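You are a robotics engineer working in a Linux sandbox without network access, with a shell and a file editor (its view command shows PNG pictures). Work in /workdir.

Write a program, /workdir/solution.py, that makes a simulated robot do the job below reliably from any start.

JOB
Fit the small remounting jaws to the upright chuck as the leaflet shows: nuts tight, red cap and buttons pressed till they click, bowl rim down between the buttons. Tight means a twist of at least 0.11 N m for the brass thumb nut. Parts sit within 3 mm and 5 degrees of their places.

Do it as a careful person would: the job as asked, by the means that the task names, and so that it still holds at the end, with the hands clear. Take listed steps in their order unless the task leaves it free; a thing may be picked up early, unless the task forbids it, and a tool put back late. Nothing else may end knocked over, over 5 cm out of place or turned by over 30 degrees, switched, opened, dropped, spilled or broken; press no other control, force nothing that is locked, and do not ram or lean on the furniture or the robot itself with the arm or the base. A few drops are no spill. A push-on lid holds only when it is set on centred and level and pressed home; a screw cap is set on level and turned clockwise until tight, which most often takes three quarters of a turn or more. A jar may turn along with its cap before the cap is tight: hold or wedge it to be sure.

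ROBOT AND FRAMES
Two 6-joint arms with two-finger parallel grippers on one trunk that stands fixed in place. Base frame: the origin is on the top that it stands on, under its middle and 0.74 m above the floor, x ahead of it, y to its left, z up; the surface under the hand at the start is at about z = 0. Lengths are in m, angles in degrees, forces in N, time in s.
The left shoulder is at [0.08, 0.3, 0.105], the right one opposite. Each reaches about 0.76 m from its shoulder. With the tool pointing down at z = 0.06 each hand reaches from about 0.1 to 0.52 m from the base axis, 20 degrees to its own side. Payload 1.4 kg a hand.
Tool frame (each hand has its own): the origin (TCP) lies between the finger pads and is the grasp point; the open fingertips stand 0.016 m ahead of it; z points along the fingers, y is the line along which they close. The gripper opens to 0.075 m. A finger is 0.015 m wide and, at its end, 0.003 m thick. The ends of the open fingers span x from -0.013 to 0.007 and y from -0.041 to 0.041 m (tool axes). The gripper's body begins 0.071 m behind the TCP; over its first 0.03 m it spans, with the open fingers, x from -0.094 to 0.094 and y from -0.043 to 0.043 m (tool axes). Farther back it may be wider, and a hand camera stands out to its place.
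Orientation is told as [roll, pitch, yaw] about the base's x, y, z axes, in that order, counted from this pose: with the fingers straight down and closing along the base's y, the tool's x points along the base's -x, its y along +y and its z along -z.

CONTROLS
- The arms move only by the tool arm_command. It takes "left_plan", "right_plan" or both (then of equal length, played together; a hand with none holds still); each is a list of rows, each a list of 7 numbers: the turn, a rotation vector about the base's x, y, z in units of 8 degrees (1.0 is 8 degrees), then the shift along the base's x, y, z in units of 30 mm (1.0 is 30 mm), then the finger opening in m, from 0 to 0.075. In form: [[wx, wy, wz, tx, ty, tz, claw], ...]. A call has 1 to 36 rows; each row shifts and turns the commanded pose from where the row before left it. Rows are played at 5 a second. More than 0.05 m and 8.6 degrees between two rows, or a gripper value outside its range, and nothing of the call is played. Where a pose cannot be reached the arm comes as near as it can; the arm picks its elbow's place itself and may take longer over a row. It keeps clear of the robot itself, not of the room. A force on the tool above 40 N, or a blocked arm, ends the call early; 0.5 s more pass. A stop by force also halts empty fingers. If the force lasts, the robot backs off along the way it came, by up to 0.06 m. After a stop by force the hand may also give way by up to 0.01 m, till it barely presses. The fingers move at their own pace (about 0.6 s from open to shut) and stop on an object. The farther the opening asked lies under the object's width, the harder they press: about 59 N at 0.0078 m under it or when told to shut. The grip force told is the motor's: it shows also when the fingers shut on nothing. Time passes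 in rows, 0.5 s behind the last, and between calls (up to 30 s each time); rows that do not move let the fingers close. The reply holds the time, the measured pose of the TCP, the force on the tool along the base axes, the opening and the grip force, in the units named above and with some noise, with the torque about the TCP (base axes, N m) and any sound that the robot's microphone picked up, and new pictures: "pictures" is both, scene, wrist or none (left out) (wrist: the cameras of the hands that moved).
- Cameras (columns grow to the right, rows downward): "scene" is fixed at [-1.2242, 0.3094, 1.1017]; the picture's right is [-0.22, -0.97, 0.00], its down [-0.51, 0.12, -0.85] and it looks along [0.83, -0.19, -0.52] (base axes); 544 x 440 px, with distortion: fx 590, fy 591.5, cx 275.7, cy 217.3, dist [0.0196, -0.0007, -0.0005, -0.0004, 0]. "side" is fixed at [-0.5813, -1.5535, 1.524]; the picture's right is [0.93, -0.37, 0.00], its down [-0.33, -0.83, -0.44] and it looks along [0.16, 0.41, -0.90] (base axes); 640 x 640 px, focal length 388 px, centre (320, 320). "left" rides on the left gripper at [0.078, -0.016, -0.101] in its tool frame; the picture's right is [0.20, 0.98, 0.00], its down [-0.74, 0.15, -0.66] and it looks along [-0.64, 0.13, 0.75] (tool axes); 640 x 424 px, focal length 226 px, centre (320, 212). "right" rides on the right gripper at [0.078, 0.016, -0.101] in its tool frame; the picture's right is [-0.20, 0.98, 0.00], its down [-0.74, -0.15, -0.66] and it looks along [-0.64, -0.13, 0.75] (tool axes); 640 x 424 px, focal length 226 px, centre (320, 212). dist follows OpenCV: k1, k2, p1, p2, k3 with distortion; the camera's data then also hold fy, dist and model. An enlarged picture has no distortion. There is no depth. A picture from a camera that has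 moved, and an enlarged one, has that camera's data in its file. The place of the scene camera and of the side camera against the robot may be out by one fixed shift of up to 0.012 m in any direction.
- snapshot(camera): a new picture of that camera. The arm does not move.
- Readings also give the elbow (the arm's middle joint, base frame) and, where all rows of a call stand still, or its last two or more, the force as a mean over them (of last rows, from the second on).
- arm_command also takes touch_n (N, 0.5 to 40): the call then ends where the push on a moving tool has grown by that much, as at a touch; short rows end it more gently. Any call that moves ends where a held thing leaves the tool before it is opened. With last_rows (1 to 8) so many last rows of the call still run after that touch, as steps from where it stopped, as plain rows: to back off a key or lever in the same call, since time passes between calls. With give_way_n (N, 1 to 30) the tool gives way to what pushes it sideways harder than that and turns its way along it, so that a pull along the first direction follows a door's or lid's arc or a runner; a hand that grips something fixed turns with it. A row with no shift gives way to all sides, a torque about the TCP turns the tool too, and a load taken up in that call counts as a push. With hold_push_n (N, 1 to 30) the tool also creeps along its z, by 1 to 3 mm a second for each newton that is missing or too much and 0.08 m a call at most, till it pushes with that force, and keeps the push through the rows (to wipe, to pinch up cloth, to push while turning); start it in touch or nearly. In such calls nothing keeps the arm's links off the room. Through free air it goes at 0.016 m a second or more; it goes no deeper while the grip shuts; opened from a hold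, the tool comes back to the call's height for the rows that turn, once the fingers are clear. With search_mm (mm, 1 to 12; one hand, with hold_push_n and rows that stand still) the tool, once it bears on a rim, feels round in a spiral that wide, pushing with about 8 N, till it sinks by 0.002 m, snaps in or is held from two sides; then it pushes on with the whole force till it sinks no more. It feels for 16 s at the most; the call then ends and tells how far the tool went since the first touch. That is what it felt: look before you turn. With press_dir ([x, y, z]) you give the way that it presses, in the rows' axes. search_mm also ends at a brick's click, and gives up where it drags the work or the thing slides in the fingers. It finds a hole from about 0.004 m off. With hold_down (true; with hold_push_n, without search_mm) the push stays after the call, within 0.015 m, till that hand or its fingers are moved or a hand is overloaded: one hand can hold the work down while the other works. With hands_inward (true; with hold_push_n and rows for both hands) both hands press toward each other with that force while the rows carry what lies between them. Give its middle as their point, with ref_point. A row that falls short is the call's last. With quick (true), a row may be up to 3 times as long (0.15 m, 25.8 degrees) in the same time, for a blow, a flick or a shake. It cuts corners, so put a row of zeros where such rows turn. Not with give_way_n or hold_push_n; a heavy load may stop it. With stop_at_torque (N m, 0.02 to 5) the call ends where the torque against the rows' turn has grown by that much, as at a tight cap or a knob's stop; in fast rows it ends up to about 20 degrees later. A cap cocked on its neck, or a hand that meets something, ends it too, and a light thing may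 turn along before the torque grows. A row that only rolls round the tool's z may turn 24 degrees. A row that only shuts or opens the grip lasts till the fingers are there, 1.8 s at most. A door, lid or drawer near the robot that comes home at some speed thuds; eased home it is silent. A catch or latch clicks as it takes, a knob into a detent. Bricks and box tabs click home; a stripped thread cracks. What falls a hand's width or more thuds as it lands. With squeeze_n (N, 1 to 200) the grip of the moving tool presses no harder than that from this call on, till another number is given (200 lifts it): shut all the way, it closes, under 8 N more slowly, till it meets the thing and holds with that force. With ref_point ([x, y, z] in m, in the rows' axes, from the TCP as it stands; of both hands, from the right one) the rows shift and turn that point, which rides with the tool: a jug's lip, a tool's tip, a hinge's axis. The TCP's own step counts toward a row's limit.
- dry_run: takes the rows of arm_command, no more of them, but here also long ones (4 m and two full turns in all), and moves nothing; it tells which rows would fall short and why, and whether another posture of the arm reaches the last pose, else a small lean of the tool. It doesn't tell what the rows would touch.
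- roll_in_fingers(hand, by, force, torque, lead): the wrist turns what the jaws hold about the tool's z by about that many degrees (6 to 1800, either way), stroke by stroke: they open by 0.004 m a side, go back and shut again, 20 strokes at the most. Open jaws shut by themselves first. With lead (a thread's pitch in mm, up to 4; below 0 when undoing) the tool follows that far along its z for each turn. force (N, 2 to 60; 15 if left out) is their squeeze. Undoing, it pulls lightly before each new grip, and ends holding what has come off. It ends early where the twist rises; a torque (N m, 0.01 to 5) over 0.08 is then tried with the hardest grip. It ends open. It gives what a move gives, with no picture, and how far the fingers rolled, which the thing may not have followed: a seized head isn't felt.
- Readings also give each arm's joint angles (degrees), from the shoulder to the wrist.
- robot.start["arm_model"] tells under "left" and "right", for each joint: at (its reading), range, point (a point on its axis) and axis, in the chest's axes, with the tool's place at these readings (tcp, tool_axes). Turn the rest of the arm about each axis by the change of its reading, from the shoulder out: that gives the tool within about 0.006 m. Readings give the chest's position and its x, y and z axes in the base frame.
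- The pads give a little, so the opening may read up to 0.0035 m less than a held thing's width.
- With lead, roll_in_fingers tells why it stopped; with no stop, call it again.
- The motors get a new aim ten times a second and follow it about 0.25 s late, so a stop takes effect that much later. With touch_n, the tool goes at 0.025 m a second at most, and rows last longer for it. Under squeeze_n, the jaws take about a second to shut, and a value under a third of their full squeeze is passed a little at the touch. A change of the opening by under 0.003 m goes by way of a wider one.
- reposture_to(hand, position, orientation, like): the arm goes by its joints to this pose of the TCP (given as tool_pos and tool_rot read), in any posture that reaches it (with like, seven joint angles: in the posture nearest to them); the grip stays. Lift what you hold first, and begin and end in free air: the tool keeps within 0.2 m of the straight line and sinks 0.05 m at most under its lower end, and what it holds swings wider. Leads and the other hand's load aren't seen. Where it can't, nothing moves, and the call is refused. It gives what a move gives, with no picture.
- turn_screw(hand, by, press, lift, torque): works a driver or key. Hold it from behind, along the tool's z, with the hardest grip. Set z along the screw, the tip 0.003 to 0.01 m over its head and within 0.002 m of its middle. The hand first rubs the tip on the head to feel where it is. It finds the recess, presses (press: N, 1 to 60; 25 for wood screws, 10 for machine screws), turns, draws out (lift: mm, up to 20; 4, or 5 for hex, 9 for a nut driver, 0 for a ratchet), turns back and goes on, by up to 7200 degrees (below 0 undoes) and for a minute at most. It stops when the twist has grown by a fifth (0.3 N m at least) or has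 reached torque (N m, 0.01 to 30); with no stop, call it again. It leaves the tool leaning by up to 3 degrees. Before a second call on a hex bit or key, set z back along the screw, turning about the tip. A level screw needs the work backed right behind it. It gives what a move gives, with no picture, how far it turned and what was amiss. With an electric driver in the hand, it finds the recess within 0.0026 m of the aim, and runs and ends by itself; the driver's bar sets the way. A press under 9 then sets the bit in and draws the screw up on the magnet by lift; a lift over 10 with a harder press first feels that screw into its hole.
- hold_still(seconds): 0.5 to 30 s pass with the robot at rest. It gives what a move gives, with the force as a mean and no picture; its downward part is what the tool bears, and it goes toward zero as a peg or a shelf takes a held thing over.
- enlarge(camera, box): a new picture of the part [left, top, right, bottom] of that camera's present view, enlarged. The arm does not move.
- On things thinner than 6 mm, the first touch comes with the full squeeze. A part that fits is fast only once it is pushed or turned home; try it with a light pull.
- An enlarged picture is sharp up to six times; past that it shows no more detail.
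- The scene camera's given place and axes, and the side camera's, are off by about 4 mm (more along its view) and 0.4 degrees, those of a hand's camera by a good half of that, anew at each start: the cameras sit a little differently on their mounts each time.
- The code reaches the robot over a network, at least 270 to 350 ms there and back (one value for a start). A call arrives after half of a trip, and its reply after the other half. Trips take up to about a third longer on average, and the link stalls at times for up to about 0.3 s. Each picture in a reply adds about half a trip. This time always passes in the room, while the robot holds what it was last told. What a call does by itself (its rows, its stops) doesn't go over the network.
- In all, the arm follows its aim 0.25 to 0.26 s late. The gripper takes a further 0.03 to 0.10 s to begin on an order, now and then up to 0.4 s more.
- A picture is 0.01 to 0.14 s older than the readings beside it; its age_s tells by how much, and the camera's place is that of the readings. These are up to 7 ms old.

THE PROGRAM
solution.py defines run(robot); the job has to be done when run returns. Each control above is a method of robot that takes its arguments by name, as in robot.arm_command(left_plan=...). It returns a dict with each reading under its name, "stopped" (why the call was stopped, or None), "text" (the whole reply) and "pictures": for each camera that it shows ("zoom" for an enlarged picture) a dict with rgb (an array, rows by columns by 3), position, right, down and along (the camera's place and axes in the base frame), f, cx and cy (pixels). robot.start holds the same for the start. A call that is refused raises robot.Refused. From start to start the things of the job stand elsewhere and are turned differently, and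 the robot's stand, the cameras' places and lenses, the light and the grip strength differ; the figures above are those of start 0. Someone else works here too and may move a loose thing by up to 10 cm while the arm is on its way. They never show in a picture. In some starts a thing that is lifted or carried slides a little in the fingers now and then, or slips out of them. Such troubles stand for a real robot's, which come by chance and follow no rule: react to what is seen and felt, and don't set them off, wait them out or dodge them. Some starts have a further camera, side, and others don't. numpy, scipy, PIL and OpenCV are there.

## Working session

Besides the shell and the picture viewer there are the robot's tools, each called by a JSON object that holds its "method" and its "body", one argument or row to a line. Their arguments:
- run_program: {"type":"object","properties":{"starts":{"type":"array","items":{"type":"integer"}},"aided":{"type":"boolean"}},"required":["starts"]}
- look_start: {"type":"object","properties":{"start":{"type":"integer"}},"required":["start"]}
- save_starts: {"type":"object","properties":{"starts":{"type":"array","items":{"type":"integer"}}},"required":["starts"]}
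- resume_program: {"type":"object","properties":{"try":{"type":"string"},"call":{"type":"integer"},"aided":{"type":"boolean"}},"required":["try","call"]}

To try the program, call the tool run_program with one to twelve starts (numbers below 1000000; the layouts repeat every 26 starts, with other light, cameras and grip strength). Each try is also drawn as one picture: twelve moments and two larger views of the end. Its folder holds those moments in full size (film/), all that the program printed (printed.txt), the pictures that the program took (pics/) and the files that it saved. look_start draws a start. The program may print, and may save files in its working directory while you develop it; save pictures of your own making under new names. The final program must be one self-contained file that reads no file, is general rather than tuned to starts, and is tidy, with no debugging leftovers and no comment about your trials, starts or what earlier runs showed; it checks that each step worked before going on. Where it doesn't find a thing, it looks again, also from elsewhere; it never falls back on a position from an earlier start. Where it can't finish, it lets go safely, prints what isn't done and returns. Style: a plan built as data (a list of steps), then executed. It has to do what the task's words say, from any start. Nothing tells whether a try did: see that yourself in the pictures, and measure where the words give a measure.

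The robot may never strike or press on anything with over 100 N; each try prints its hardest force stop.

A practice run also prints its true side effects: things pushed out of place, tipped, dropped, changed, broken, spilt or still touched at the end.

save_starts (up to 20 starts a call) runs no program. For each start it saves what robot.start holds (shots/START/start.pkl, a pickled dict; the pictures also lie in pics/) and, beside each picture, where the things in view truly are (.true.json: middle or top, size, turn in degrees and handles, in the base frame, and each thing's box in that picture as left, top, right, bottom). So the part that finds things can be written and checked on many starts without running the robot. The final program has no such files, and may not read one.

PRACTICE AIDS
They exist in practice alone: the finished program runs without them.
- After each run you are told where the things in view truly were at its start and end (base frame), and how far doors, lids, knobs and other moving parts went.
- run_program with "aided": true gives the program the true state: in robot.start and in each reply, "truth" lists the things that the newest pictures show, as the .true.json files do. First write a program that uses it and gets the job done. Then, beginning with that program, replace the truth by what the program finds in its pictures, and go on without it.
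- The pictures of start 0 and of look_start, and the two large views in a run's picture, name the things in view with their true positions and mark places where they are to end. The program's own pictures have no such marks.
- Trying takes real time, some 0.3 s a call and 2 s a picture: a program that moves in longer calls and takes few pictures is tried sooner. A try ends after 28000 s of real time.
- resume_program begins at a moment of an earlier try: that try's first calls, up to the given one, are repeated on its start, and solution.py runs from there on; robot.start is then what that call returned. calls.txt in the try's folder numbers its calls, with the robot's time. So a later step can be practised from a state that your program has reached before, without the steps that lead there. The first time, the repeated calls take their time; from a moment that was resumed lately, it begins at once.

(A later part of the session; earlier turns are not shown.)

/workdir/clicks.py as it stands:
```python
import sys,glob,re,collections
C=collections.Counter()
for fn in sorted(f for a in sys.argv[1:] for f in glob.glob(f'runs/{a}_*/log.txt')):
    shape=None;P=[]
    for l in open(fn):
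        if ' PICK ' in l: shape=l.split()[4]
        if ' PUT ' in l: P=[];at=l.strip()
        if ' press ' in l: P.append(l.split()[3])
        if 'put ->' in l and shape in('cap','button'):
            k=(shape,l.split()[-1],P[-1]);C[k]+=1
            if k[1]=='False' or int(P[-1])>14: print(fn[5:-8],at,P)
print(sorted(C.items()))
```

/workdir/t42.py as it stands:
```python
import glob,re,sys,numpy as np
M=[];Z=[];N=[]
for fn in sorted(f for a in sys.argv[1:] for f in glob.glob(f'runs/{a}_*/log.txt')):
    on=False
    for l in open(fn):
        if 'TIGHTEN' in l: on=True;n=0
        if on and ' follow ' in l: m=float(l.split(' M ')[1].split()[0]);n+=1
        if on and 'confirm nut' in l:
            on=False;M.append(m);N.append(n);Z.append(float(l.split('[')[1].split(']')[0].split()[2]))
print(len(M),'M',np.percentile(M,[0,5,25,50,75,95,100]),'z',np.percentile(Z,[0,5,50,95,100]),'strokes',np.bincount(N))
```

{"method": "run_program", "body": {
  "starts": [200,201,202,203,204,205,206,207,208,209,210,211]
}}

```text
start 200: the program ran to its end; ended at 1420 s after 781 calls; force stops 0; side effects: none; picture: runs/052_start200/film.png
truly, at the start (base frame, m): small plywood quarter middle [0.126, -0.099, 0.006], turned 95.0 degrees; small plywood quarter middle [0.321, -0.134, 0.006], turned -101.0 degrees; small plywood quarter middle [0.474, -0.165, 0.006], turned -89.0 degrees; small plywood quarter middle [0.496, 0.143, 0.006], turned -88.0 degrees; rough ash bowl middle [0.555, 0.428, 0.032], turned -114.0 degrees; black jaw button middle [0.31, 0.262, 0.021], turned -62.0 degrees; black jaw button middle [0.33, 0.224, 0.021], turned -62.0 degrees; padauk wedge middle [0.363, -0.415, 0.012], turned -90.0 degrees; button board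 middle [0.273, 0.242, 0.009], turned -62.0 degrees; maple wedge middle [0.293, -0.415, 0.012], turned -90.0 degrees; walnut floor disc middle [0.503, -0.45, 0.012], turned -90.0 degrees; maple wedge middle [0.363, -0.5, 0.012], turned -90.0 degrees; walnut wedge middle [0.293, -0.5, 0.012], turned -90.0 degrees; leaflet middle [0.648, 0.048, 0.133], turned -89.0 degrees
truly, at the end (base frame, m): small plywood quarter middle [0.348, -0.018, 0.078], turned -179.0 degrees; small plywood quarter middle [0.406, 0.04, 0.078], turned -90.0 degrees; small plywood quarter middle [0.29, 0.04, 0.078], turned 90.0 degrees; small plywood quarter middle [0.348, 0.098, 0.078], turned 0.0 degrees; rough ash bowl middle [0.347, 0.04, 0.116], turned -158.0 degrees; black jaw button middle [0.422, 0.071, 0.087], turned -114.0 degrees; black jaw button middle [0.274, 0.009, 0.087], turned -114.0 degrees; black jaw button middle [0.318, -0.034, 0.087], turned -99.0 degrees; black jaw button middle [0.378, 0.114, 0.087], turned -69.0 degrees
Trouble: the right hand stopped: stopped in row 7 (right hand): the held thing left the tool; the commanded pose is now the measured one
Trouble: a quarter is not where it was
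Trouble: the left hand doesn't get to its place
All steps are done.

start 201: the program ran to its end; ended at 1384 s after 752 calls; force stops 0; side effects: none; picture: runs/052_start201/film.png
truly, at the start (base frame, m): small plywood quarter middle [0.252, -0.322, 0.006], turned 23.0 degrees; small plywood quarter middle [0.388, -0.376, 0.006], turned -94.0 degrees; small plywood quarter middle [0.485, -0.353, 0.006], turned -90.0 degrees; small plywood quarter middle [0.17, 0.077, 0.006], turned 156.0 degrees; rough ash bowl middle [0.563, 0.222, 0.032], turned -80.0 degrees; black jaw button middle [0.354, 0.193, 0.021], turned -88.0 degrees; black jaw button middle [0.396, 0.195, 0.021], turned -88.0 degrees; black jaw button middle [0.356, 0.151, 0.021], turned -88.0 degrees; black jaw button middle [0.398, 0.153, 0.021], turned -88.0 degrees; black jaw button middle [0.357, 0.109, 0.021], turned -88.0 degrees; black jaw button middle [0.399, 0.111, 0.021], turned -88.0 degrees; black jaw button middle [0.401, 0.069, 0.021], turned -88.0 degrees; button board middle [0.357, 0.109, 0.009], turned -88.0 degrees; leaflet middle [0.649, -0.147, 0.133], turned -90.0 degrees; padauk wedge middle [0.363, -0.615, 0.012], turned -90.0 degrees; maple wedge middle [0.293, -0.615, 0.012], turned -90.0 degrees
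truly, at the end (base frame, m): small plywood quarter middle [0.348, -0.102, 0.078], turned 0.0 degrees; small plywood quarter middle [0.406, -0.16, 0.078], turned -89.0 degrees; small plywood quarter middle [0.348, -0.218, 0.078], turned -180.0 degrees; small plywood quarter middle [0.29, -0.16, 0.078], turned 90.0 degrees; rough ash bowl middle [0.347, -0.16, 0.116], turned -141.0 degrees; black jaw button middle [0.378, -0.086, 0.087], turned -126.0 degrees; black jaw button middle [0.421, -0.129, 0.087], turned -141.0 degrees; black jaw button middle [0.318, -0.234, 0.087], turned -141.0 degrees; black jaw button middle [0.274, -0.191, 0.087], turned -141.0 degrees
Trouble: the right hand doesn't get to its place
All steps are done.

start 202: the program ran to its end; ended at 1289 s after 693 calls; force stops 0; side effects: none; picture: runs/052_start202/film.png
truly, at the start (base frame, m): small plywood quarter middle [0.165, -0.216, 0.006], turned 2.0 degrees; small plywood quarter middle [0.148, -0.405, 0.006], turned -10.0 degrees; small plywood quarter middle [0.355, -0.388, 0.006], turned 119.0 degrees; small plywood quarter middle [0.396, 0.132, 0.006], turned -91.0 degrees; rough ash bowl middle [0.572, 0.218, 0.032], turned -102.0 degrees; red dust cap middle [0.216, -0.047, 0.023], turned -106.0 degrees; brass thumb nut middle [0.213, 0.142, 0.025], turned -41.0 degrees; black jaw button middle [0.262, 0.115, 0.021], turned -106.0 degrees; black jaw button middle [0.302, 0.103, 0.021], turned -106.0 degrees; brass thumb nut middle [0.21, 0.086, 0.025], turned -106.0 degrees; black jaw button middle [0.251, 0.074, 0.021], turned -106.0 degrees; black jaw button middle [0.291, 0.063, 0.021], turned -106.0 degrees; brass thumb nut middle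 [0.199, 0.046, 0.025], turned -106.0 degrees; black jaw button middle [0.239, 0.034, 0.021], turned -106.0 degrees; black jaw button middle [0.279, 0.023, 0.021], turned -106.0 degrees; brass thumb nut middle [0.187, 0.005, 0.025], turned -106.0 degrees
truly, at the end (base frame, m): small plywood quarter middle [0.29, -0.16, 0.078], turned 90.0 degrees; small plywood quarter middle [0.406, -0.16, 0.078], turned -90.0 degrees; small plywood quarter middle [0.348, -0.218, 0.078], turned 180.0 degrees; small plywood quarter middle [0.348, -0.102, 0.078], turned 0.0 degrees; rough ash bowl middle [0.348, -0.159, 0.116], turned -147.0 degrees; red dust cap middle [0.348, -0.16, 0.069], turned -151.0 degrees; brass thumb nut middle [0.394, -0.16, 0.091], turned -92.0 degrees; black jaw button middle [0.379, -0.086, 0.087], turned -129.0 degrees; black jaw button middle [0.422, -0.129, 0.087], turned -144.0 degrees; brass thumb nut middle [0.348, -0.114, 0.091], turned -128.0 degrees; black jaw button middle [0.274, -0.13, 0.087], turned -129.0 degrees; black jaw button middle [0.378, -0.234, 0.087], turned -159.0 degrees; brass thumb nut middle [0.302, -0.16, 0.091], turned -130.0 degrees; black jaw button middle [0.317, -0.086, 0.087], turned -129.0 degrees; black jaw button middle [0.317, -0.234, 0.087], turned -159.0 degrees; brass thumb nut middle [0.348, -0.206, 0.091], turned -148.0 degrees
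Trouble: a quarter has turned in the fingers
Trouble: a nut doesn't hold in its place
All steps are done.

start 203: the program ran to its end; ended at 1406 s after 722 calls; force stops 0; side effects: none; picture: runs/052_start203/film.png
truly, at the start (base frame, m): small plywood quarter middle [0.058, -0.167, 0.006], turned -168.0 degrees; small plywood quarter middle [0.312, -0.298, 0.006], turned -66.0 degrees; small plywood quarter middle [0.434, -0.295, 0.006], turned -96.0 degrees; small plywood quarter middle [0.426, 0.068, 0.006], turned -93.0 degrees; rough ash bowl middle [0.47, 0.304, 0.032], turned -55.0 degrees; red dust cap middle [0.257, 0.024, 0.023], turned -83.0 degrees; brass thumb nut middle [0.195, 0.186, 0.025], turned -83.0 degrees; black jaw button middle [0.237, 0.191, 0.021], turned -83.0 degrees; black jaw button middle [0.279, 0.196, 0.021], turned -83.0 degrees; brass thumb nut middle [0.2, 0.144, 0.025], turned -83.0 degrees; black jaw button middle [0.242, 0.149, 0.021], turned -83.0 degrees; black jaw button middle [0.284, 0.154, 0.021], turned -83.0 degrees; brass thumb nut middle [0.205, 0.103, 0.025], turned -83.0 degrees; black jaw button middle [0.247, 0.108, 0.021], turned -83.0 degrees; black jaw button middle [0.289, 0.113, 0.021], turned -83.0 degrees; brass thumb nut middle [0.21, 0.061, 0.025], turned -83.0 degrees
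truly, at the end (base frame, m): small plywood quarter middle [0.356, -0.11, 0.078], turned -90.0 degrees; small plywood quarter middle [0.24, -0.11, 0.078], turned 90.0 degrees; small plywood quarter middle [0.298, -0.168, 0.078], turned -180.0 degrees; small plywood quarter middle [0.298, -0.052, 0.078], turned 0.0 degrees; rough ash bowl middle [0.298, -0.109, 0.116], turned -113.0 degrees; black jaw button middle [0.328, -0.036, 0.087], turned -104.0 degrees; black jaw button middle [0.329, -0.184, 0.087], turned -135.0 degrees; black jaw button middle [0.267, -0.036, 0.087], turned -105.0 degrees; black jaw button middle [0.224, -0.141, 0.087], turned -105.0 degrees; black jaw button middle [0.268, -0.184, 0.087], turned -120.0 degrees; black jaw button middle [0.372, -0.079, 0.087], turned -105.0 degrees
Trouble: a quarter has turned in the fingers
All steps are done.

start 204: the program ran to its end; ended at 1521 s after 824 calls; force stops 0; side effects: none; picture: runs/052_start204/film.png
truly, at the start (base frame, m): small plywood quarter middle [0.301, -0.333, 0.006], turned -71.0 degrees; small plywood quarter middle [0.463, 0.034, 0.006], turned -88.0 degrees; small plywood quarter middle [0.455, -0.302, 0.006], turned -68.0 degrees; small plywood quarter middle [0.204, -0.095, 0.006], turned -91.0 degrees; rough ash bowl middle [0.575, 0.294, 0.032], turned 44.0 degrees; red dust cap middle [0.252, 0.122, 0.023], turned -122.0 degrees; brass thumb nut middle [0.305, 0.287, 0.025], turned -122.0 degrees; black jaw button middle [0.341, 0.264, 0.021], turned -122.0 degrees; black jaw button middle [0.376, 0.242, 0.021], turned -122.0 degrees; brass thumb nut middle [0.283, 0.251, 0.025], turned -122.0 degrees; black jaw button middle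 [0.318, 0.229, 0.021], turned -122.0 degrees; black jaw button middle [0.354, 0.206, 0.021], turned -122.0 degrees; brass thumb nut middle [0.261, 0.215, 0.025], turned -122.0 degrees; black jaw button middle [0.296, 0.193, 0.021], turned -122.0 degrees; black jaw button middle [0.332, 0.171, 0.021], turned -122.0 degrees; brass thumb nut middle [0.227, 0.18, 0.025], turned 96.0 degrees
truly, at the end (base frame, m): small plywood quarter middle [0.29, -0.06, 0.078], turned 90.0 degrees; small plywood quarter middle [0.348, -0.002, 0.078], turned 1.0 degrees; small plywood quarter middle [0.406, -0.06, 0.078], turned -89.0 degrees; small plywood quarter middle [0.348, -0.118, 0.078], turned -180.0 degrees; rough ash bowl middle [0.349, -0.061, 0.116], turned -15.0 degrees; black jaw button middle [0.318, -0.134, 0.087], turned -173.0 degrees; black jaw button middle [0.421, -0.029, 0.087], turned -157.0 degrees; black jaw button middle [0.378, 0.014, 0.087], turned -158.0 degrees; black jaw button middle [0.274, -0.091, 0.087], turned -173.0 degrees; black jaw button middle [0.274, -0.03, 0.087], turned -159.0 degrees; black jaw button middle [0.317, 0.013, 0.087], turned -143.0 degrees; black jaw button middle [0.379, -0.133, 0.087], turned -159.0 degrees; black jaw button middle [0.422, -0.09, 0.087], turned -143.0 degrees
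Trouble: the chuck doesn't show as it should
All steps are done.

start 205: the program ran to its end; ended at 1388 s after 742 calls; force stops 0; side effects: none; picture: runs/052_start205/film.png
truly, at the start (base frame, m): small plywood quarter middle [0.183, -0.215, 0.006], turned -128.0 degrees; small plywood quarter middle [0.391, -0.198, 0.006], turned -74.0 degrees; small plywood quarter middle [0.147, -0.007, 0.006], turned 132.0 degrees; small plywood quarter middle [0.479, 0.174, 0.006], turned -95.0 degrees; rough ash bowl middle [0.523, 0.446, 0.032], turned -98.0 degrees; black jaw button middle [0.302, 0.367, 0.021], turned -99.0 degrees; black jaw button middle [0.344, 0.36, 0.021], turned -99.0 degrees; black jaw button middle [0.295, 0.326, 0.021], turned -99.0 degrees; black jaw button middle [0.337, 0.319, 0.021], turned -99.0 degrees; black jaw button middle [0.33, 0.277, 0.021], turned -99.0 degrees; black jaw button middle [0.323, 0.236, 0.021], turned -99.0 degrees; button board middle [0.289, 0.284, 0.009], turned -99.0 degrees; padauk wedge middle [0.363, -0.415, 0.012], turned -90.0 degrees; maple wedge middle [0.293, -0.415, 0.012], turned -90.0 degrees; walnut floor disc middle [0.503, -0.45, 0.012], turned -90.0 degrees; maple wedge middle [0.363, -0.5, 0.012], turned -90.0 degrees
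truly, at the end (base frame, m): small plywood quarter middle [0.406, 0.04, 0.078], turned -89.0 degrees; small plywood quarter middle [0.348, -0.018, 0.078], turned -179.0 degrees; small plywood quarter middle [0.29, 0.04, 0.078], turned 91.0 degrees; small plywood quarter middle [0.348, 0.098, 0.078], turned 0.0 degrees; rough ash bowl middle [0.347, 0.04, 0.116], turned -160.0 degrees; black jaw button middle [0.421, 0.071, 0.087], turned -154.0 degrees; black jaw button middle [0.378, 0.114, 0.087], turned -137.0 degrees; black jaw button middle [0.275, 0.009, 0.087], turned -136.0 degrees; black jaw button middle [0.318, -0.034, 0.087], turned -137.0 degrees
Trouble: a bowl is not where it was
All steps are done.

start 206: the program ran to its end; ended at 1358 s after 722 calls; force stops 0; side effects: none; picture: runs/052_start206/film.png
truly, at the start (base frame, m): small plywood quarter middle [0.232, -0.104, 0.006], turned 19.0 degrees; small plywood quarter middle [0.323, -0.331, 0.006], turned 119.0 degrees; small plywood quarter middle [0.469, -0.233, 0.006], turned -90.0 degrees; small plywood quarter middle [0.472, 0.007, 0.006], turned -98.0 degrees; rough ash bowl middle [0.593, 0.212, 0.032], turned -83.0 degrees; red dust cap middle [0.347, 0.039, 0.023], turned -64.0 degrees; brass thumb nut middle [0.235, 0.172, 0.025], turned -64.0 degrees; black jaw button middle [0.273, 0.19, 0.021], turned -64.0 degrees; black jaw button middle [0.31, 0.209, 0.021], turned -64.0 degrees; brass thumb nut middle [0.253, 0.134, 0.025], turned -64.0 degrees; black jaw button middle [0.291, 0.153, 0.021], turned -64.0 degrees; black jaw button middle [0.329, 0.171, 0.021], turned -64.0 degrees; brass thumb nut middle [0.272, 0.096, 0.025], turned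 -64.0 degrees; black jaw button middle [0.31, 0.115, 0.021], turned -64.0 degrees; black jaw button middle [0.347, 0.133, 0.021], turned -64.0 degrees; brass thumb nut middle [0.29, 0.059, 0.025], turned -64.0 degrees
truly, at the end (base frame, m): small plywood quarter middle [0.348, -0.102, 0.078], turned 0.0 degrees; small plywood quarter middle [0.348, -0.218, 0.078], turned -180.0 degrees; small plywood quarter middle [0.29, -0.16, 0.078], turned 90.0 degrees; small plywood quarter middle [0.406, -0.16, 0.078], turned -90.0 degrees; rough ash bowl middle [0.349, -0.161, 0.116], turned -143.0 degrees; red dust cap middle [0.348, -0.16, 0.069], turned -139.0 degrees; brass thumb nut middle [0.348, -0.114, 0.091], turned -69.0 degrees; black jaw button middle [0.317, -0.086, 0.087], turned -100.0 degrees; black jaw button middle [0.378, -0.086, 0.087], turned -100.0 degrees; brass thumb nut middle [0.348, -0.206, 0.091], turned -90.0 degrees; black jaw button middle [0.422, -0.13, 0.087], turned -101.0 degrees; black jaw button middle [0.274, -0.129, 0.087], turned -116.0 degrees; brass thumb nut middle [0.394, -0.16, 0.091], turned -93.0 degrees; black jaw button middle [0.317, -0.234, 0.087], turned -116.0 degrees; black jaw button middle [0.274, -0.191, 0.087], turned -100.0 degrees; brass thumb nut middle [0.302, -0.16, 0.091], turned -68.0 degrees
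All steps are done.

start 207: the program ran to its end; ended at 1410 s after 715 calls; force stops 0; side effects: none; picture: runs/052_start207/film.png
truly, at the start (base frame, m): small plywood quarter middle [0.487, -0.06, 0.006], turned -96.0 degrees; small plywood quarter middle [0.292, -0.267, 0.006], turned -85.0 degrees; small plywood quarter middle [0.43, -0.424, 0.006], turned 50.0 degrees; small plywood quarter middle [0.488, 0.101, 0.006], turned -93.0 degrees; rough ash bowl middle [0.584, 0.283, 0.032], turned -37.0 degrees; red dust cap middle [0.287, 0.068, 0.023], turned -112.0 degrees; brass thumb nut middle [0.312, 0.24, 0.025], turned -112.0 degrees; black jaw button middle [0.35, 0.224, 0.021], turned -112.0 degrees; black jaw button middle [0.389, 0.208, 0.021], turned -112.0 degrees; black jaw button middle [0.335, 0.185, 0.021], turned -112.0 degrees; black jaw button middle [0.373, 0.169, 0.021], turned -112.0 degrees; black jaw button middle [0.358, 0.13, 0.021], turned -112.0 degrees; button board middle [0.319, 0.146, 0.009], turned -112.0 degrees; padauk wedge middle [0.363, -0.565, 0.012], turned -90.0 degrees; leaflet middle [0.643, -0.11, 0.133], turned -90.0 degrees; maple wedge middle [0.293, -0.565, 0.012], turned -90.0 degrees
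truly, at the end (base frame, m): small plywood quarter middle [0.406, -0.11, 0.078], turned -89.0 degrees; small plywood quarter middle [0.348, -0.168, 0.078], turned -180.0 degrees; small plywood quarter middle [0.29, -0.11, 0.078], turned 90.0 degrees; small plywood quarter middle [0.348, -0.052, 0.078], turned 0.0 degrees; rough ash bowl middle [0.348, -0.11, 0.116], turned -96.0 degrees; red dust cap middle [0.348, -0.11, 0.069], turned -141.0 degrees; black jaw button middle [0.378, -0.036, 0.087], turned -148.0 degrees; black jaw button middle [0.274, -0.141, 0.087], turned -163.0 degrees; black jaw button middle [0.317, -0.184, 0.087], turned -149.0 degrees; black jaw button middle [0.422, -0.079, 0.087], turned -133.0 degrees
All steps are done.

start 208: the program ran to its end; ended at 1461 s after 729 calls; force stops 0; side effects: none; picture: runs/052_start208/film.png
truly, at the start (base frame, m): small plywood quarter middle [0.195, -0.218, 0.006], turned 64.0 degrees; small plywood quarter middle [0.458, -0.229, 0.006], turned -166.0 degrees; small plywood quarter middle [0.37, -0.392, 0.006], turned -125.0 degrees; small plywood quarter middle [0.467, -0.008, 0.006], turned -83.0 degrees; rough ash bowl middle [0.49, 0.256, 0.032], turned -92.0 degrees; black jaw button middle [0.338, 0.222, 0.021], turned -84.0 degrees; black jaw button middle [0.342, 0.18, 0.021], turned -84.0 degrees; black jaw button middle [0.347, 0.139, 0.021], turned -84.0 degrees; black jaw button middle [0.351, 0.097, 0.021], turned -84.0 degrees; button board middle [0.305, 0.134, 0.009], turned -84.0 degrees; leaflet middle [0.643, -0.16, 0.133], turned -90.0 degrees; padauk wedge middle [0.363, -0.615, 0.012], turned -90.0 degrees; maple wedge middle [0.293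, -0.615, 0.012], turned -90.0 degrees; walnut floor disc middle [0.503, -0.65, 0.012], turned -90.0 degrees; maple wedge middle [0.363, -0.7, 0.012], turned -90.0 degrees; walnut wedge middle [0.293, -0.7, 0.012], turned -90.0 degrees
truly, at the end (base frame, m): small plywood quarter middle [0.29, -0.16, 0.078], turned 90.0 degrees; small plywood quarter middle [0.406, -0.16, 0.078], turned -89.0 degrees; small plywood quarter middle [0.348, -0.218, 0.078], turned 180.0 degrees; small plywood quarter middle [0.348, -0.102, 0.078], turned 0.0 degrees; rough ash bowl middle [0.348, -0.161, 0.116], turned -136.0 degrees; black jaw button middle [0.422, -0.129, 0.087], turned -120.0 degrees; black jaw button middle [0.317, -0.234, 0.087], turned -135.0 degrees
Trouble: the chuck doesn't show as it should
All steps are done.

start 209: the program ran to its end; ended at 1353 s after 696 calls; force stops 0; side effects: none; picture: runs/052_start209/film.png
truly, at the start (base frame, m): small plywood quarter middle [0.166, -0.14, 0.006], turned 163.0 degrees; small plywood quarter middle [0.272, -0.35, 0.006], turned -108.0 degrees; small plywood quarter middle [0.413, -0.425, 0.006], turned 75.0 degrees; small plywood quarter middle [0.49, 0.021, 0.006], turned -90.0 degrees; rough ash bowl middle [0.557, 0.211, 0.032], turned -79.0 degrees; black jaw button middle [0.329, 0.142, 0.021], turned -80.0 degrees; black jaw button middle [0.371, 0.15, 0.021], turned -80.0 degrees; black jaw button middle [0.337, 0.101, 0.021], turned -80.0 degrees; black jaw button middle [0.378, 0.108, 0.021], turned -80.0 degrees; brass thumb nut middle [0.303, 0.052, 0.025], turned -80.0 degrees; black jaw button middle [0.344, 0.06, 0.021], turned -80.0 degrees; black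 jaw button middle [0.385, 0.067, 0.021], turned -80.0 degrees; brass thumb nut middle [0.304, -0.007, 0.025], turned 6.0 degrees; black jaw button middle [0.351, 0.018, 0.021], turned -80.0 degrees; button board middle [0.344, 0.06, 0.009], turned -80.0 degrees; leaflet middle [0.645, -0.176, 0.133], turned -90.0 degrees
truly, at the end (base frame, m): small plywood quarter middle [0.406, -0.16, 0.078], turned -90.0 degrees; small plywood quarter middle [0.348, -0.102, 0.078], turned 0.0 degrees; small plywood quarter middle [0.29, -0.16, 0.078], turned 90.0 degrees; small plywood quarter middle [0.348, -0.218, 0.078], turned -180.0 degrees; rough ash bowl middle [0.347, -0.159, 0.116], turned -125.0 degrees; black jaw button middle [0.422, -0.13, 0.087], turned -120.0 degrees; brass thumb nut middle [0.302, -0.16, 0.091], turned -85.0 degrees; black jaw button middle [0.379, -0.086, 0.087], turned -104.0 degrees; brass thumb nut middle [0.348, -0.206, 0.091], turned -17.0 degrees; black jaw button middle [0.274, -0.19, 0.087], turned -88.0 degrees; black jaw button middle [0.318, -0.234, 0.087], turned -104.0 degrees
All steps are done.

start 210: the program ran to its end; ended at 1341 s after 700 calls; force stops 0; side effects: none; picture: runs/052_start210/film.png
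truly, at the start (base frame, m): small plywood quarter middle [0.206, -0.359, 0.006], turned -135.0 degrees; small plywood quarter middle [0.36, -0.408, 0.006], turned -87.0 degrees; small plywood quarter middle [0.451, -0.36, 0.006], turned -90.0 degrees; small plywood quarter middle [0.432, -0.072, 0.006], turned -78.0 degrees; rough ash bowl middle [0.469, 0.211, 0.032], turned -54.0 degrees; red dust cap middle [0.264, -0.027, 0.023], turned -67.0 degrees; brass thumb nut middle [0.16, 0.112, 0.025], turned -67.0 degrees; black jaw button middle [0.199, 0.128, 0.021], turned -67.0 degrees; black jaw button middle [0.238, 0.144, 0.021], turned -67.0 degrees; brass thumb nut middle [0.176, 0.073, 0.025], turned -67.0 degrees; black jaw button middle [0.215, 0.089, 0.021], turned -67.0 degrees; black jaw button middle [0.254, 0.106, 0.021], turned -67.0 degrees; brass thumb nut middle [0.193, 0.034, 0.025], turned -67.0 degrees; black jaw button middle [0.231, 0.051, 0.021], turned -67.0 degrees; black jaw button middle [0.27, 0.067, 0.021], turned -67.0 degrees; brass thumb nut middle [0.209, -0.004, 0.025], turned -67.0 degrees
truly, at the end (base frame, m): small plywood quarter middle [0.298, -0.218, 0.078], turned -180.0 degrees; small plywood quarter middle [0.24, -0.16, 0.078], turned 90.0 degrees; small plywood quarter middle [0.298, -0.102, 0.078], turned 0.0 degrees; small plywood quarter middle [0.356, -0.16, 0.078], turned -90.0 degrees; rough ash bowl middle [0.297, -0.159, 0.116], turned -98.0 degrees; red dust cap middle [0.298, -0.16, 0.069], turned -82.0 degrees; brass thumb nut middle [0.298, -0.206, 0.091], turned -103.0 degrees; black jaw button middle [0.372, -0.13, 0.087], turned -120.0 degrees; black jaw button middle [0.267, -0.086, 0.087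], turned -90.0 degrees; brass thumb nut middle [0.252, -0.16, 0.091], turned -84.0 degrees; black jaw button middle [0.372, -0.191, 0.087], turned -105.0 degrees; black jaw button middle [0.268, -0.234, 0.087], turned -105.0 degrees; brass thumb nut middle [0.298, -0.114, 0.091], turned -79.0 degrees; black jaw button middle [0.224, -0.13, 0.087], turned -89.0 degrees; black jaw button middle [0.224, -0.191, 0.087], turned -88.0 degrees; brass thumb nut middle [0.344, -0.16, 0.091], turned -70.0 degrees
All steps are done.

start 211: the program ran to its end; ended at 1379 s after 693 calls; force stops 0; side effects: none; picture: runs/052_start211/film.png
truly, at the start (base frame, m): small plywood quarter middle [0.213, -0.364, 0.006], turned 2.0 degrees; small plywood quarter middle [0.17, -0.036, 0.006], turned 151.0 degrees; small plywood quarter middle [0.394, -0.261, 0.006], turned -69.0 degrees; small plywood quarter middle [0.439, 0.074, 0.006], turned -90.0 degrees; rough ash bowl middle [0.551, 0.264, 0.032], turned -109.0 degrees; red dust cap middle [0.317, 0.084, 0.023], turned -81.0 degrees; brass thumb nut middle [0.233, 0.244, 0.025], turned -127.0 degrees; black jaw button middle [0.291, 0.25, 0.021], turned -81.0 degrees; black jaw button middle [0.333, 0.256, 0.021], turned -81.0 degrees; brass thumb nut middle [0.256, 0.202, 0.025], turned -81.0 degrees; black jaw button middle [0.298, 0.208, 0.021], turned -81.0 degrees; black jaw button middle [0.339, 0.215, 0.021], turned -81.0 degrees; brass thumb nut middle [0.262, 0.161, 0.025], turned -81.0 degrees; black jaw button middle [0.304, 0.167, 0.021], turned -81.0 degrees; black jaw button middle [0.345, 0.173, 0.021], turned -81.0 degrees; brass thumb nut middle [0.269, 0.119, 0.025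], turned -81.0 degrees
truly, at the end (base frame, m): small plywood quarter middle [0.356, -0.11, 0.078], turned -90.0 degrees; small plywood quarter middle [0.24, -0.11, 0.078], turned 90.0 degrees; small plywood quarter middle [0.298, -0.168, 0.078], turned 180.0 degrees; small plywood quarter middle [0.298, -0.052, 0.078], turned 0.0 degrees; rough ash bowl middle [0.298, -0.108, 0.116], turned -169.0 degrees; black jaw button middle [0.372, -0.08, 0.087], turned -118.0 degrees; black jaw button middle [0.268, -0.036, 0.087], turned -117.0 degrees; black jaw button middle [0.329, -0.036, 0.087], turned -119.0 degrees; black jaw button middle [0.224, -0.14, 0.087], turned -133.0 degrees; black jaw button middle [0.267, -0.184, 0.087], turned -104.0 degrees; black jaw button middle [0.225, -0.079, 0.087], turned -119.0 degrees; black jaw button middle [0.328, -0.184, 0.087], turned -119.0 degrees
All steps are done.
```

```bash
cd /workdir; grep -c "heard: snap" runs/052_*/log.txt | cut -c6-; grep -A9 "heard: pop" runs/052_*/log.txt | grep -v "steer\|look" | cut -c1-170 | head -50; python3 clicks.py 052 | cut -c1-400; python3 t42.py 052; grep -h "confirm" runs/052_*/log.txt | grep -c False
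```

```text
052_start200/log.txt:9
052_start201/log.txt:9
052_start202/log.txt:9
052_start203/log.txt:9
052_start204/log.txt:9
052_start205/log.txt:10
052_start206/log.txt:9
052_start207/log.txt:9
052_start208/log.txt:9
052_start209/log.txt:10
052_start210/log.txt:9
052_start211/log.txt:9
runs/052_start205/log.txt:1241.6 #657    << ['heard: pop']
runs/052_start205/log.txt-1245.1 #659   put -> ['snap', 'pop']
runs/052_start205/log.txt-1245.1 #660   measure button True q1.00 n44 [-0.09  0.32  0.1   0.01  0.08  0.05]
runs/052_start205/log.txt-1245.1 #660   confirm button True [ 31.  -73.8  12. ] lean 0.5
runs/052_start205/log.txt-1245.1 #660 PRESS HOME button [ 31.  -73.8  12. ]
runs/052_start205/log.txt-1258.7 #664   measure button True q1.00 n44 [ 0.68  0.1  -0.18 -0.08  0.38 -0.36]
runs/052_start205/log.txt-1258.7 #664   confirm button True [ 31.3 -73.5  11.6] lean 0.8
--
runs/052_start209/log.txt:1116.5 #559    << ['heard: pop']
runs/052_start209/log.txt-1120.1 #561   put -> ['snap', 'pop']
runs/052_start209/log.txt-1120.1 #562   measure button True q1.00 n44 [ 0.47 -0.19 -0.29  0.16  0.28 -0.35]
runs/052_start209/log.txt-1120.1 #562   confirm button True [ 31.3 -73.9  12. ] lean 0.5
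runs/052_start209/log.txt-1120.1 #562 PRESS HOME button [ 31.3 -73.9  12. ]
runs/052_start209/log.txt-1125.7 #565   measure button True q1.00 n44 [-0.01  0.14 -0.09 -0.02  0.16 -0.16]
runs/052_start209/log.txt-1125.7 #565   confirm button True [ 31.5 -73.8  11.8] lean 0.5
[(('button', "'pop']", '3'), 2), (('button', "['snap']", '3'), 84), (('button', "['snap']", '7'), 4), (('button', "['snap']", '9'), 6), (('cap', "['snap']", '14'), 8), (('cap', "['snap']", '3'), 2), (('cap', "['snap']", '9'), 2)]
48 M [-0.14   -0.1265 -0.08   -0.06   -0.04   -0.0135  0.02  ] z [12.1   12.235 12.85  13.365 13.5  ] strokes [ 0  0  0  0  0  0  0  0  0  0  7 39  1  0  1]
0
```

```bash
cd /workdir && for r in 200 201 204 208; do echo == $r; grep -B9 -A3 "TROUBLE.*\(get to its place\|chuck doesn\)" runs/052_start$r/log.txt | cut -c1-230 | head -30; done
```

```text
== 200
1357.0 #742 PICK left bowl [554. 431.  31.] lean 0 tilt 27 q [ 13.  40. -25. -41.   9.  14.] real 1026
1364.1 #744   SETTLE off [-0.05 -0.5   2.08 -1.04  0.29  0.61] F [-2.8, -0.6, -1.2]
1364.1 #745   look l bowl True q0.72 n95 [ 0.18  0.07 -0.12 -1.49 -1.88  0.25]
1366.5 #746   steer miss [-0.01 -0.2   0.23  1.94 -0.34  1.94] want [-0.21 -0.47  6.2  -6.22 -0.13 -0.6 ] dq [-0.06  0.32 -0.93  0.45  0.08  0.32] lead [-0.14 -0.41 -0.64  0.04 -0.82 -1.33] F [2.1, 0.5, 0.9]
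1367.7 #747   steer miss [-0.06 -0.12 -0.08  1.27  1.32  1.85] want [ 0.09 -0.31  0.91 -0.45 -0.09 -0.32] dq [ 0.17  0.29 -0.87  0.45 -0.18 -0.18] lead [ 0.13 -0.61 -0.42 -0.25 -0.61 -1.05] F [0.7, 0.1, 0.0]
1368.8 #748   steer miss [ 0.14 -0.46  0.21  2.48  0.18  1.61] want [-0.16 -0.29  0.87 -0.45  0.18  0.18] dq [-0.06  0.16 -0.5  -0.11  0.15  0.24] lead [-0.09 -0.68 -0.51  0.03  0.01 -0.45] F [1.5, 0.3, 0.1]
1370.0 #749   steer miss [-0.35  1.18 -0.11 -6.39 -1.54 -1.97] want [ 0.07 -0.15  0.5   0.11 -0.15 -0.24] dq [ 0.03 -0.42  0.83  0.81 -0.12 -0.1 ] lead [ 0.15 -0.21 -1.57  0.77 -0.54 -1.01] F [-1.6, -0.1, 0.0]
1371.4 #750   steer miss [ 0.23 -1.54  0.17  5.26  1.14  8.76] want [-0.03  0.42 -0.84 -0.81  0.12  0.1 ] dq [ 0.02 -0.25 -1.16 -0.13 -0.05  0.19] lead [-0.    1.36 -1.42  0.13  0.1  -0.57] F [1.1, 0.2, 1.0]
1373.0 #751   steer miss [-0.01  0.57 -0.22 -1.1  -0.44 -2.45] want [-0.02  0.26  1.15  0.14  0.04 -0.19] dq [-0.04  0.3  -0.08  0.31  0.03 -0.2 ] lead [ 0.07  0.98 -0.94  0.99  0.06 -0.84] F [-2.1, -0.8, -0.5]
1373.0 #751 TROUBLE the left hand doesn't get to its place
1374.9 #753 PICK left bowl [553. 430.  31.] lean 0 tilt 27 q [ 15.  39. -25. -41.  -5. -16.] real 1034
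1380.4 #756   look l bowl True q0.78 n104 [ 0.03 -0.   -0.07  0.01 -1.69  0.43]
1383.0 #757   steer miss [ 0.06 -0.15 -0.18  0.41 -1.23  2.13] want [-0.05 -0.22  6.25 -6.4  -0.06 -0.54] dq [-0.13 -0.15 -0.18  0.18 -0.01 -0.04] lead [-0.01 -0.09 -0.75 -0.   -0.53 -1.  ] F [3.3, 1.9, 1.4]
== 201
 389.6 #195 PICK right nut [299. 194.  25.] lean 0 tilt 27 q [ 66.  50. -38. -41.  -2.  -5.] real 393
 397.0 #198   look r board True q0.85 n57 [ 0.16  0.09  0.24 -1.58  1.82 -0.21]
 397.0 #198   look r nut True q0.89 n93 [ 0.15  0.08  0.01 -0.85 -0.43  0.73]
 399.8 #199   steer miss [-0.32  0.04 -0.21  1.49 -0.16 -2.98] want [ 0.03 -1.75  9.82 -8.55  0.59 -0.1 ] dq [-0.13  0.62 -0.51  0.23 -0.2  -0.07] lead [-0.02 -1.64  1.69 -1.21  0.62 -0.31] F [1.0, 3.1, 1.0]
 401.0 #200   steer miss [-0.07 -0.11 -0.09  1.38 -0.12 -2.62] want [ 0.1  -0.61  0.5  -0.21  0.14  0.04] dq [-0.1   0.19  0.25 -0.42 -0.12  0.06] lead [ 0.21 -1.5   1.21 -0.72  0.68  0.37] F [2.0, 4.1, 0.8]
 402.2 #201   steer miss [-0.06  0.09 -0.08 -0.51  0.5  -2.84] want [ 0.09 -0.19 -0.25  0.42  0.11 -0.06] dq [ 0.05  0.22  0.22 -0.34 -0.02 -0.15] lead [ 0.14 -1.66 -0.04  0.46  0.66 -0.17] F [1.0, 1.5, -0.8]
 403.4 #202   steer miss [-0.19  0.07 -0.29  1.66 -1.13 -2.96] want [-0.07 -0.22 -0.22  0.34  0.01  0.15] dq [-0.22  0.19  0.29 -0.27 -0.06 -0.08] lead [-0.17 -1.78 -0.26  0.62  0.15  0.47] F [-0.7, -0.3, -1.4]
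 404.6 #203   steer miss [ 0.33  0.18  0.22 -0.87  1.12  3.32] want [ 0.19 -0.19 -0.29  0.27  0.06  0.08] dq [ 0.01 -0.09 -0.53  0.39  0.35  0.03] lead [ 0.14 -1.63  0.35  0.15  0.31  0.41] F [1.6, 2.3, 0.7]
 405.9 #204   steer miss [ 0.02 -0.16 -0.21  0.63  0.07 -2.22] want [-0.02  0.09  0.52 -0.39 -0.36 -0.03] dq [ 0.    0.    0.52 -0.61 -0.22 -0.13] lead [-0.05  0.17  0.76 -0.26 -0.26 -0.09] F [0.4, 1.4, 0.7]
 405.9 #204 TROUBLE the right hand doesn't get to its place
 407.9 #206 PICK right nut [298. 194.  25.] lean 0 tilt 27 q [ 63.  52. -42. -37.  13.  24.] real 404
 414.3 #208   SETTLE off [-0.03  0.97 -1.54  0.67 -0.12 -0.12] F [-0.7, -0.5, -0.9]
 414.3 #209   look r board True q0.82 n42 [ 0.09  0.16  0.2  -0.95  1.39 -0.76]
== 204
 232.7 #123   aim tip [ 0.95  0.8  18.85] lean 0.5
 237.2 #125   press 3 F [-0.45, 0.7, 7.54] off [-0.96 -1.13 -0.99  0.62 14.73]
 239.2 #126   press 7 F [1.51, -0.54, 12.36] off [-0.97 -1.02 -1.42  0.1  14.06]
 242.5 #129   hold True q0.79 n127 [-0.16 -0.1   0.15 -0.12  0.17  0.  ] op 0.0579
 242.5 #129   look l chuck True q0.65 n184 [-0.11  0.06  0.06 -0.25 -0.96 -0.2 ]
 242.5 #129   aim tip [-2.04  0.13 23.21] lean 0.4
 244.7 #130   steer miss [-0.07 -0.63  0.55  2.67 -1.19  2.23] want [ 0.    0.    0.   -0.35  0.2   0.24] dq [-0.06  0.74 -1.8   0.74  0.27  0.35] lead [-0.11 -1.14  2.02 -1.13  0.26  0.15] F [3.9, -3.2, 0.7]
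 244.7 #131   hold True q0.78 n126 [-0.11 -0.05  0.14 -0.07  0.08 -0.01] op 0.0579
 244.7 #131   look l chuck False q0.36 n106 [ 0.28  0.01 -0.1   0.06  0.85 -0.65]
 244.7 #131 TROUBLE the chuck doesn't show as it should
 246.6 #134   hold True q0.78 n125 [-0.01  0.03  0.12 -0.28  0.31 -0.06] op 0.0579
 248.7 #135 PUT left [336. -55.  72.]
 255.4 #138   hold True q0.84 n135 [-0.1  -0.05  0.22  0.04  0.02  0.02] op 0.0579
== 208
 468.2 #228   look r chuck True q0.40 n363 [ 0.1  -0.05  0.21 -0.23  0.42  0.15]
 468.2 #228   aim tip [-1.85 -0.51 13.11] lean 0.2
 470.6 #229   steer miss [ 0.09 -0.56 -0.18  2.56  0.85  0.35] want [ 0.    0.    0.   -0.45 -0.03  0.  ] dq [ 0.09 -0.01 -0.01 -0.19 -0.05 -0.14] lead [ 0.23 -0.61 -0.01 -0.6   0.02 -0.24] F [0.4, 0.2, -0.5]
 470.6 #230   hold True q0.79 n67 [-0.04  0.02 -0.13  0.03 -0.02 -0.03] op 0.0204
 470.6 #230   look r chuck True q0.42 n374 [ 0.02 -0.03  0.05 -0.18  0.5   0.06]
 470.6 #230   aim tip [ 0.85  0.3  13.58] lean 0.4
 472.9 #231   steer miss [-0.05 -0.25 -0.19  1.47 -0.45 -0.19] want [ 0.    0.    0.    0.16 -0.01  0.  ] dq [-0.07 -0.01  0.07  0.15  0.01  0.1 ] lead [ 0.39 -0.61 -0.1   0.44 -0.04 -0.48] F [-0.8, 0.7, -1.4]
 472.9 #232   hold True q0.76 n65 [-0.02  0.01 -0.13 -0.    0.03 -0.02] op 0.0204
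 472.9 #232   look r chuck False q0.38 n344 [-0.17 -0.02 -0.06  0.24 -0.55  0.06]
 472.9 #232 TROUBLE the chuck doesn't show as it should
 476.2 #236   hold True q0.78 n66 [-0.02  0.01 -0.09  0.07 -0.08 -0.04] op 0.0204
 476.2 #236 PUT right [ 394. -148.   85.]
 482.9 #239   hold True q0.78 n66 [-0.06  0.03 -0.19 -0.    0.05 -0.04] op 0.0204
```

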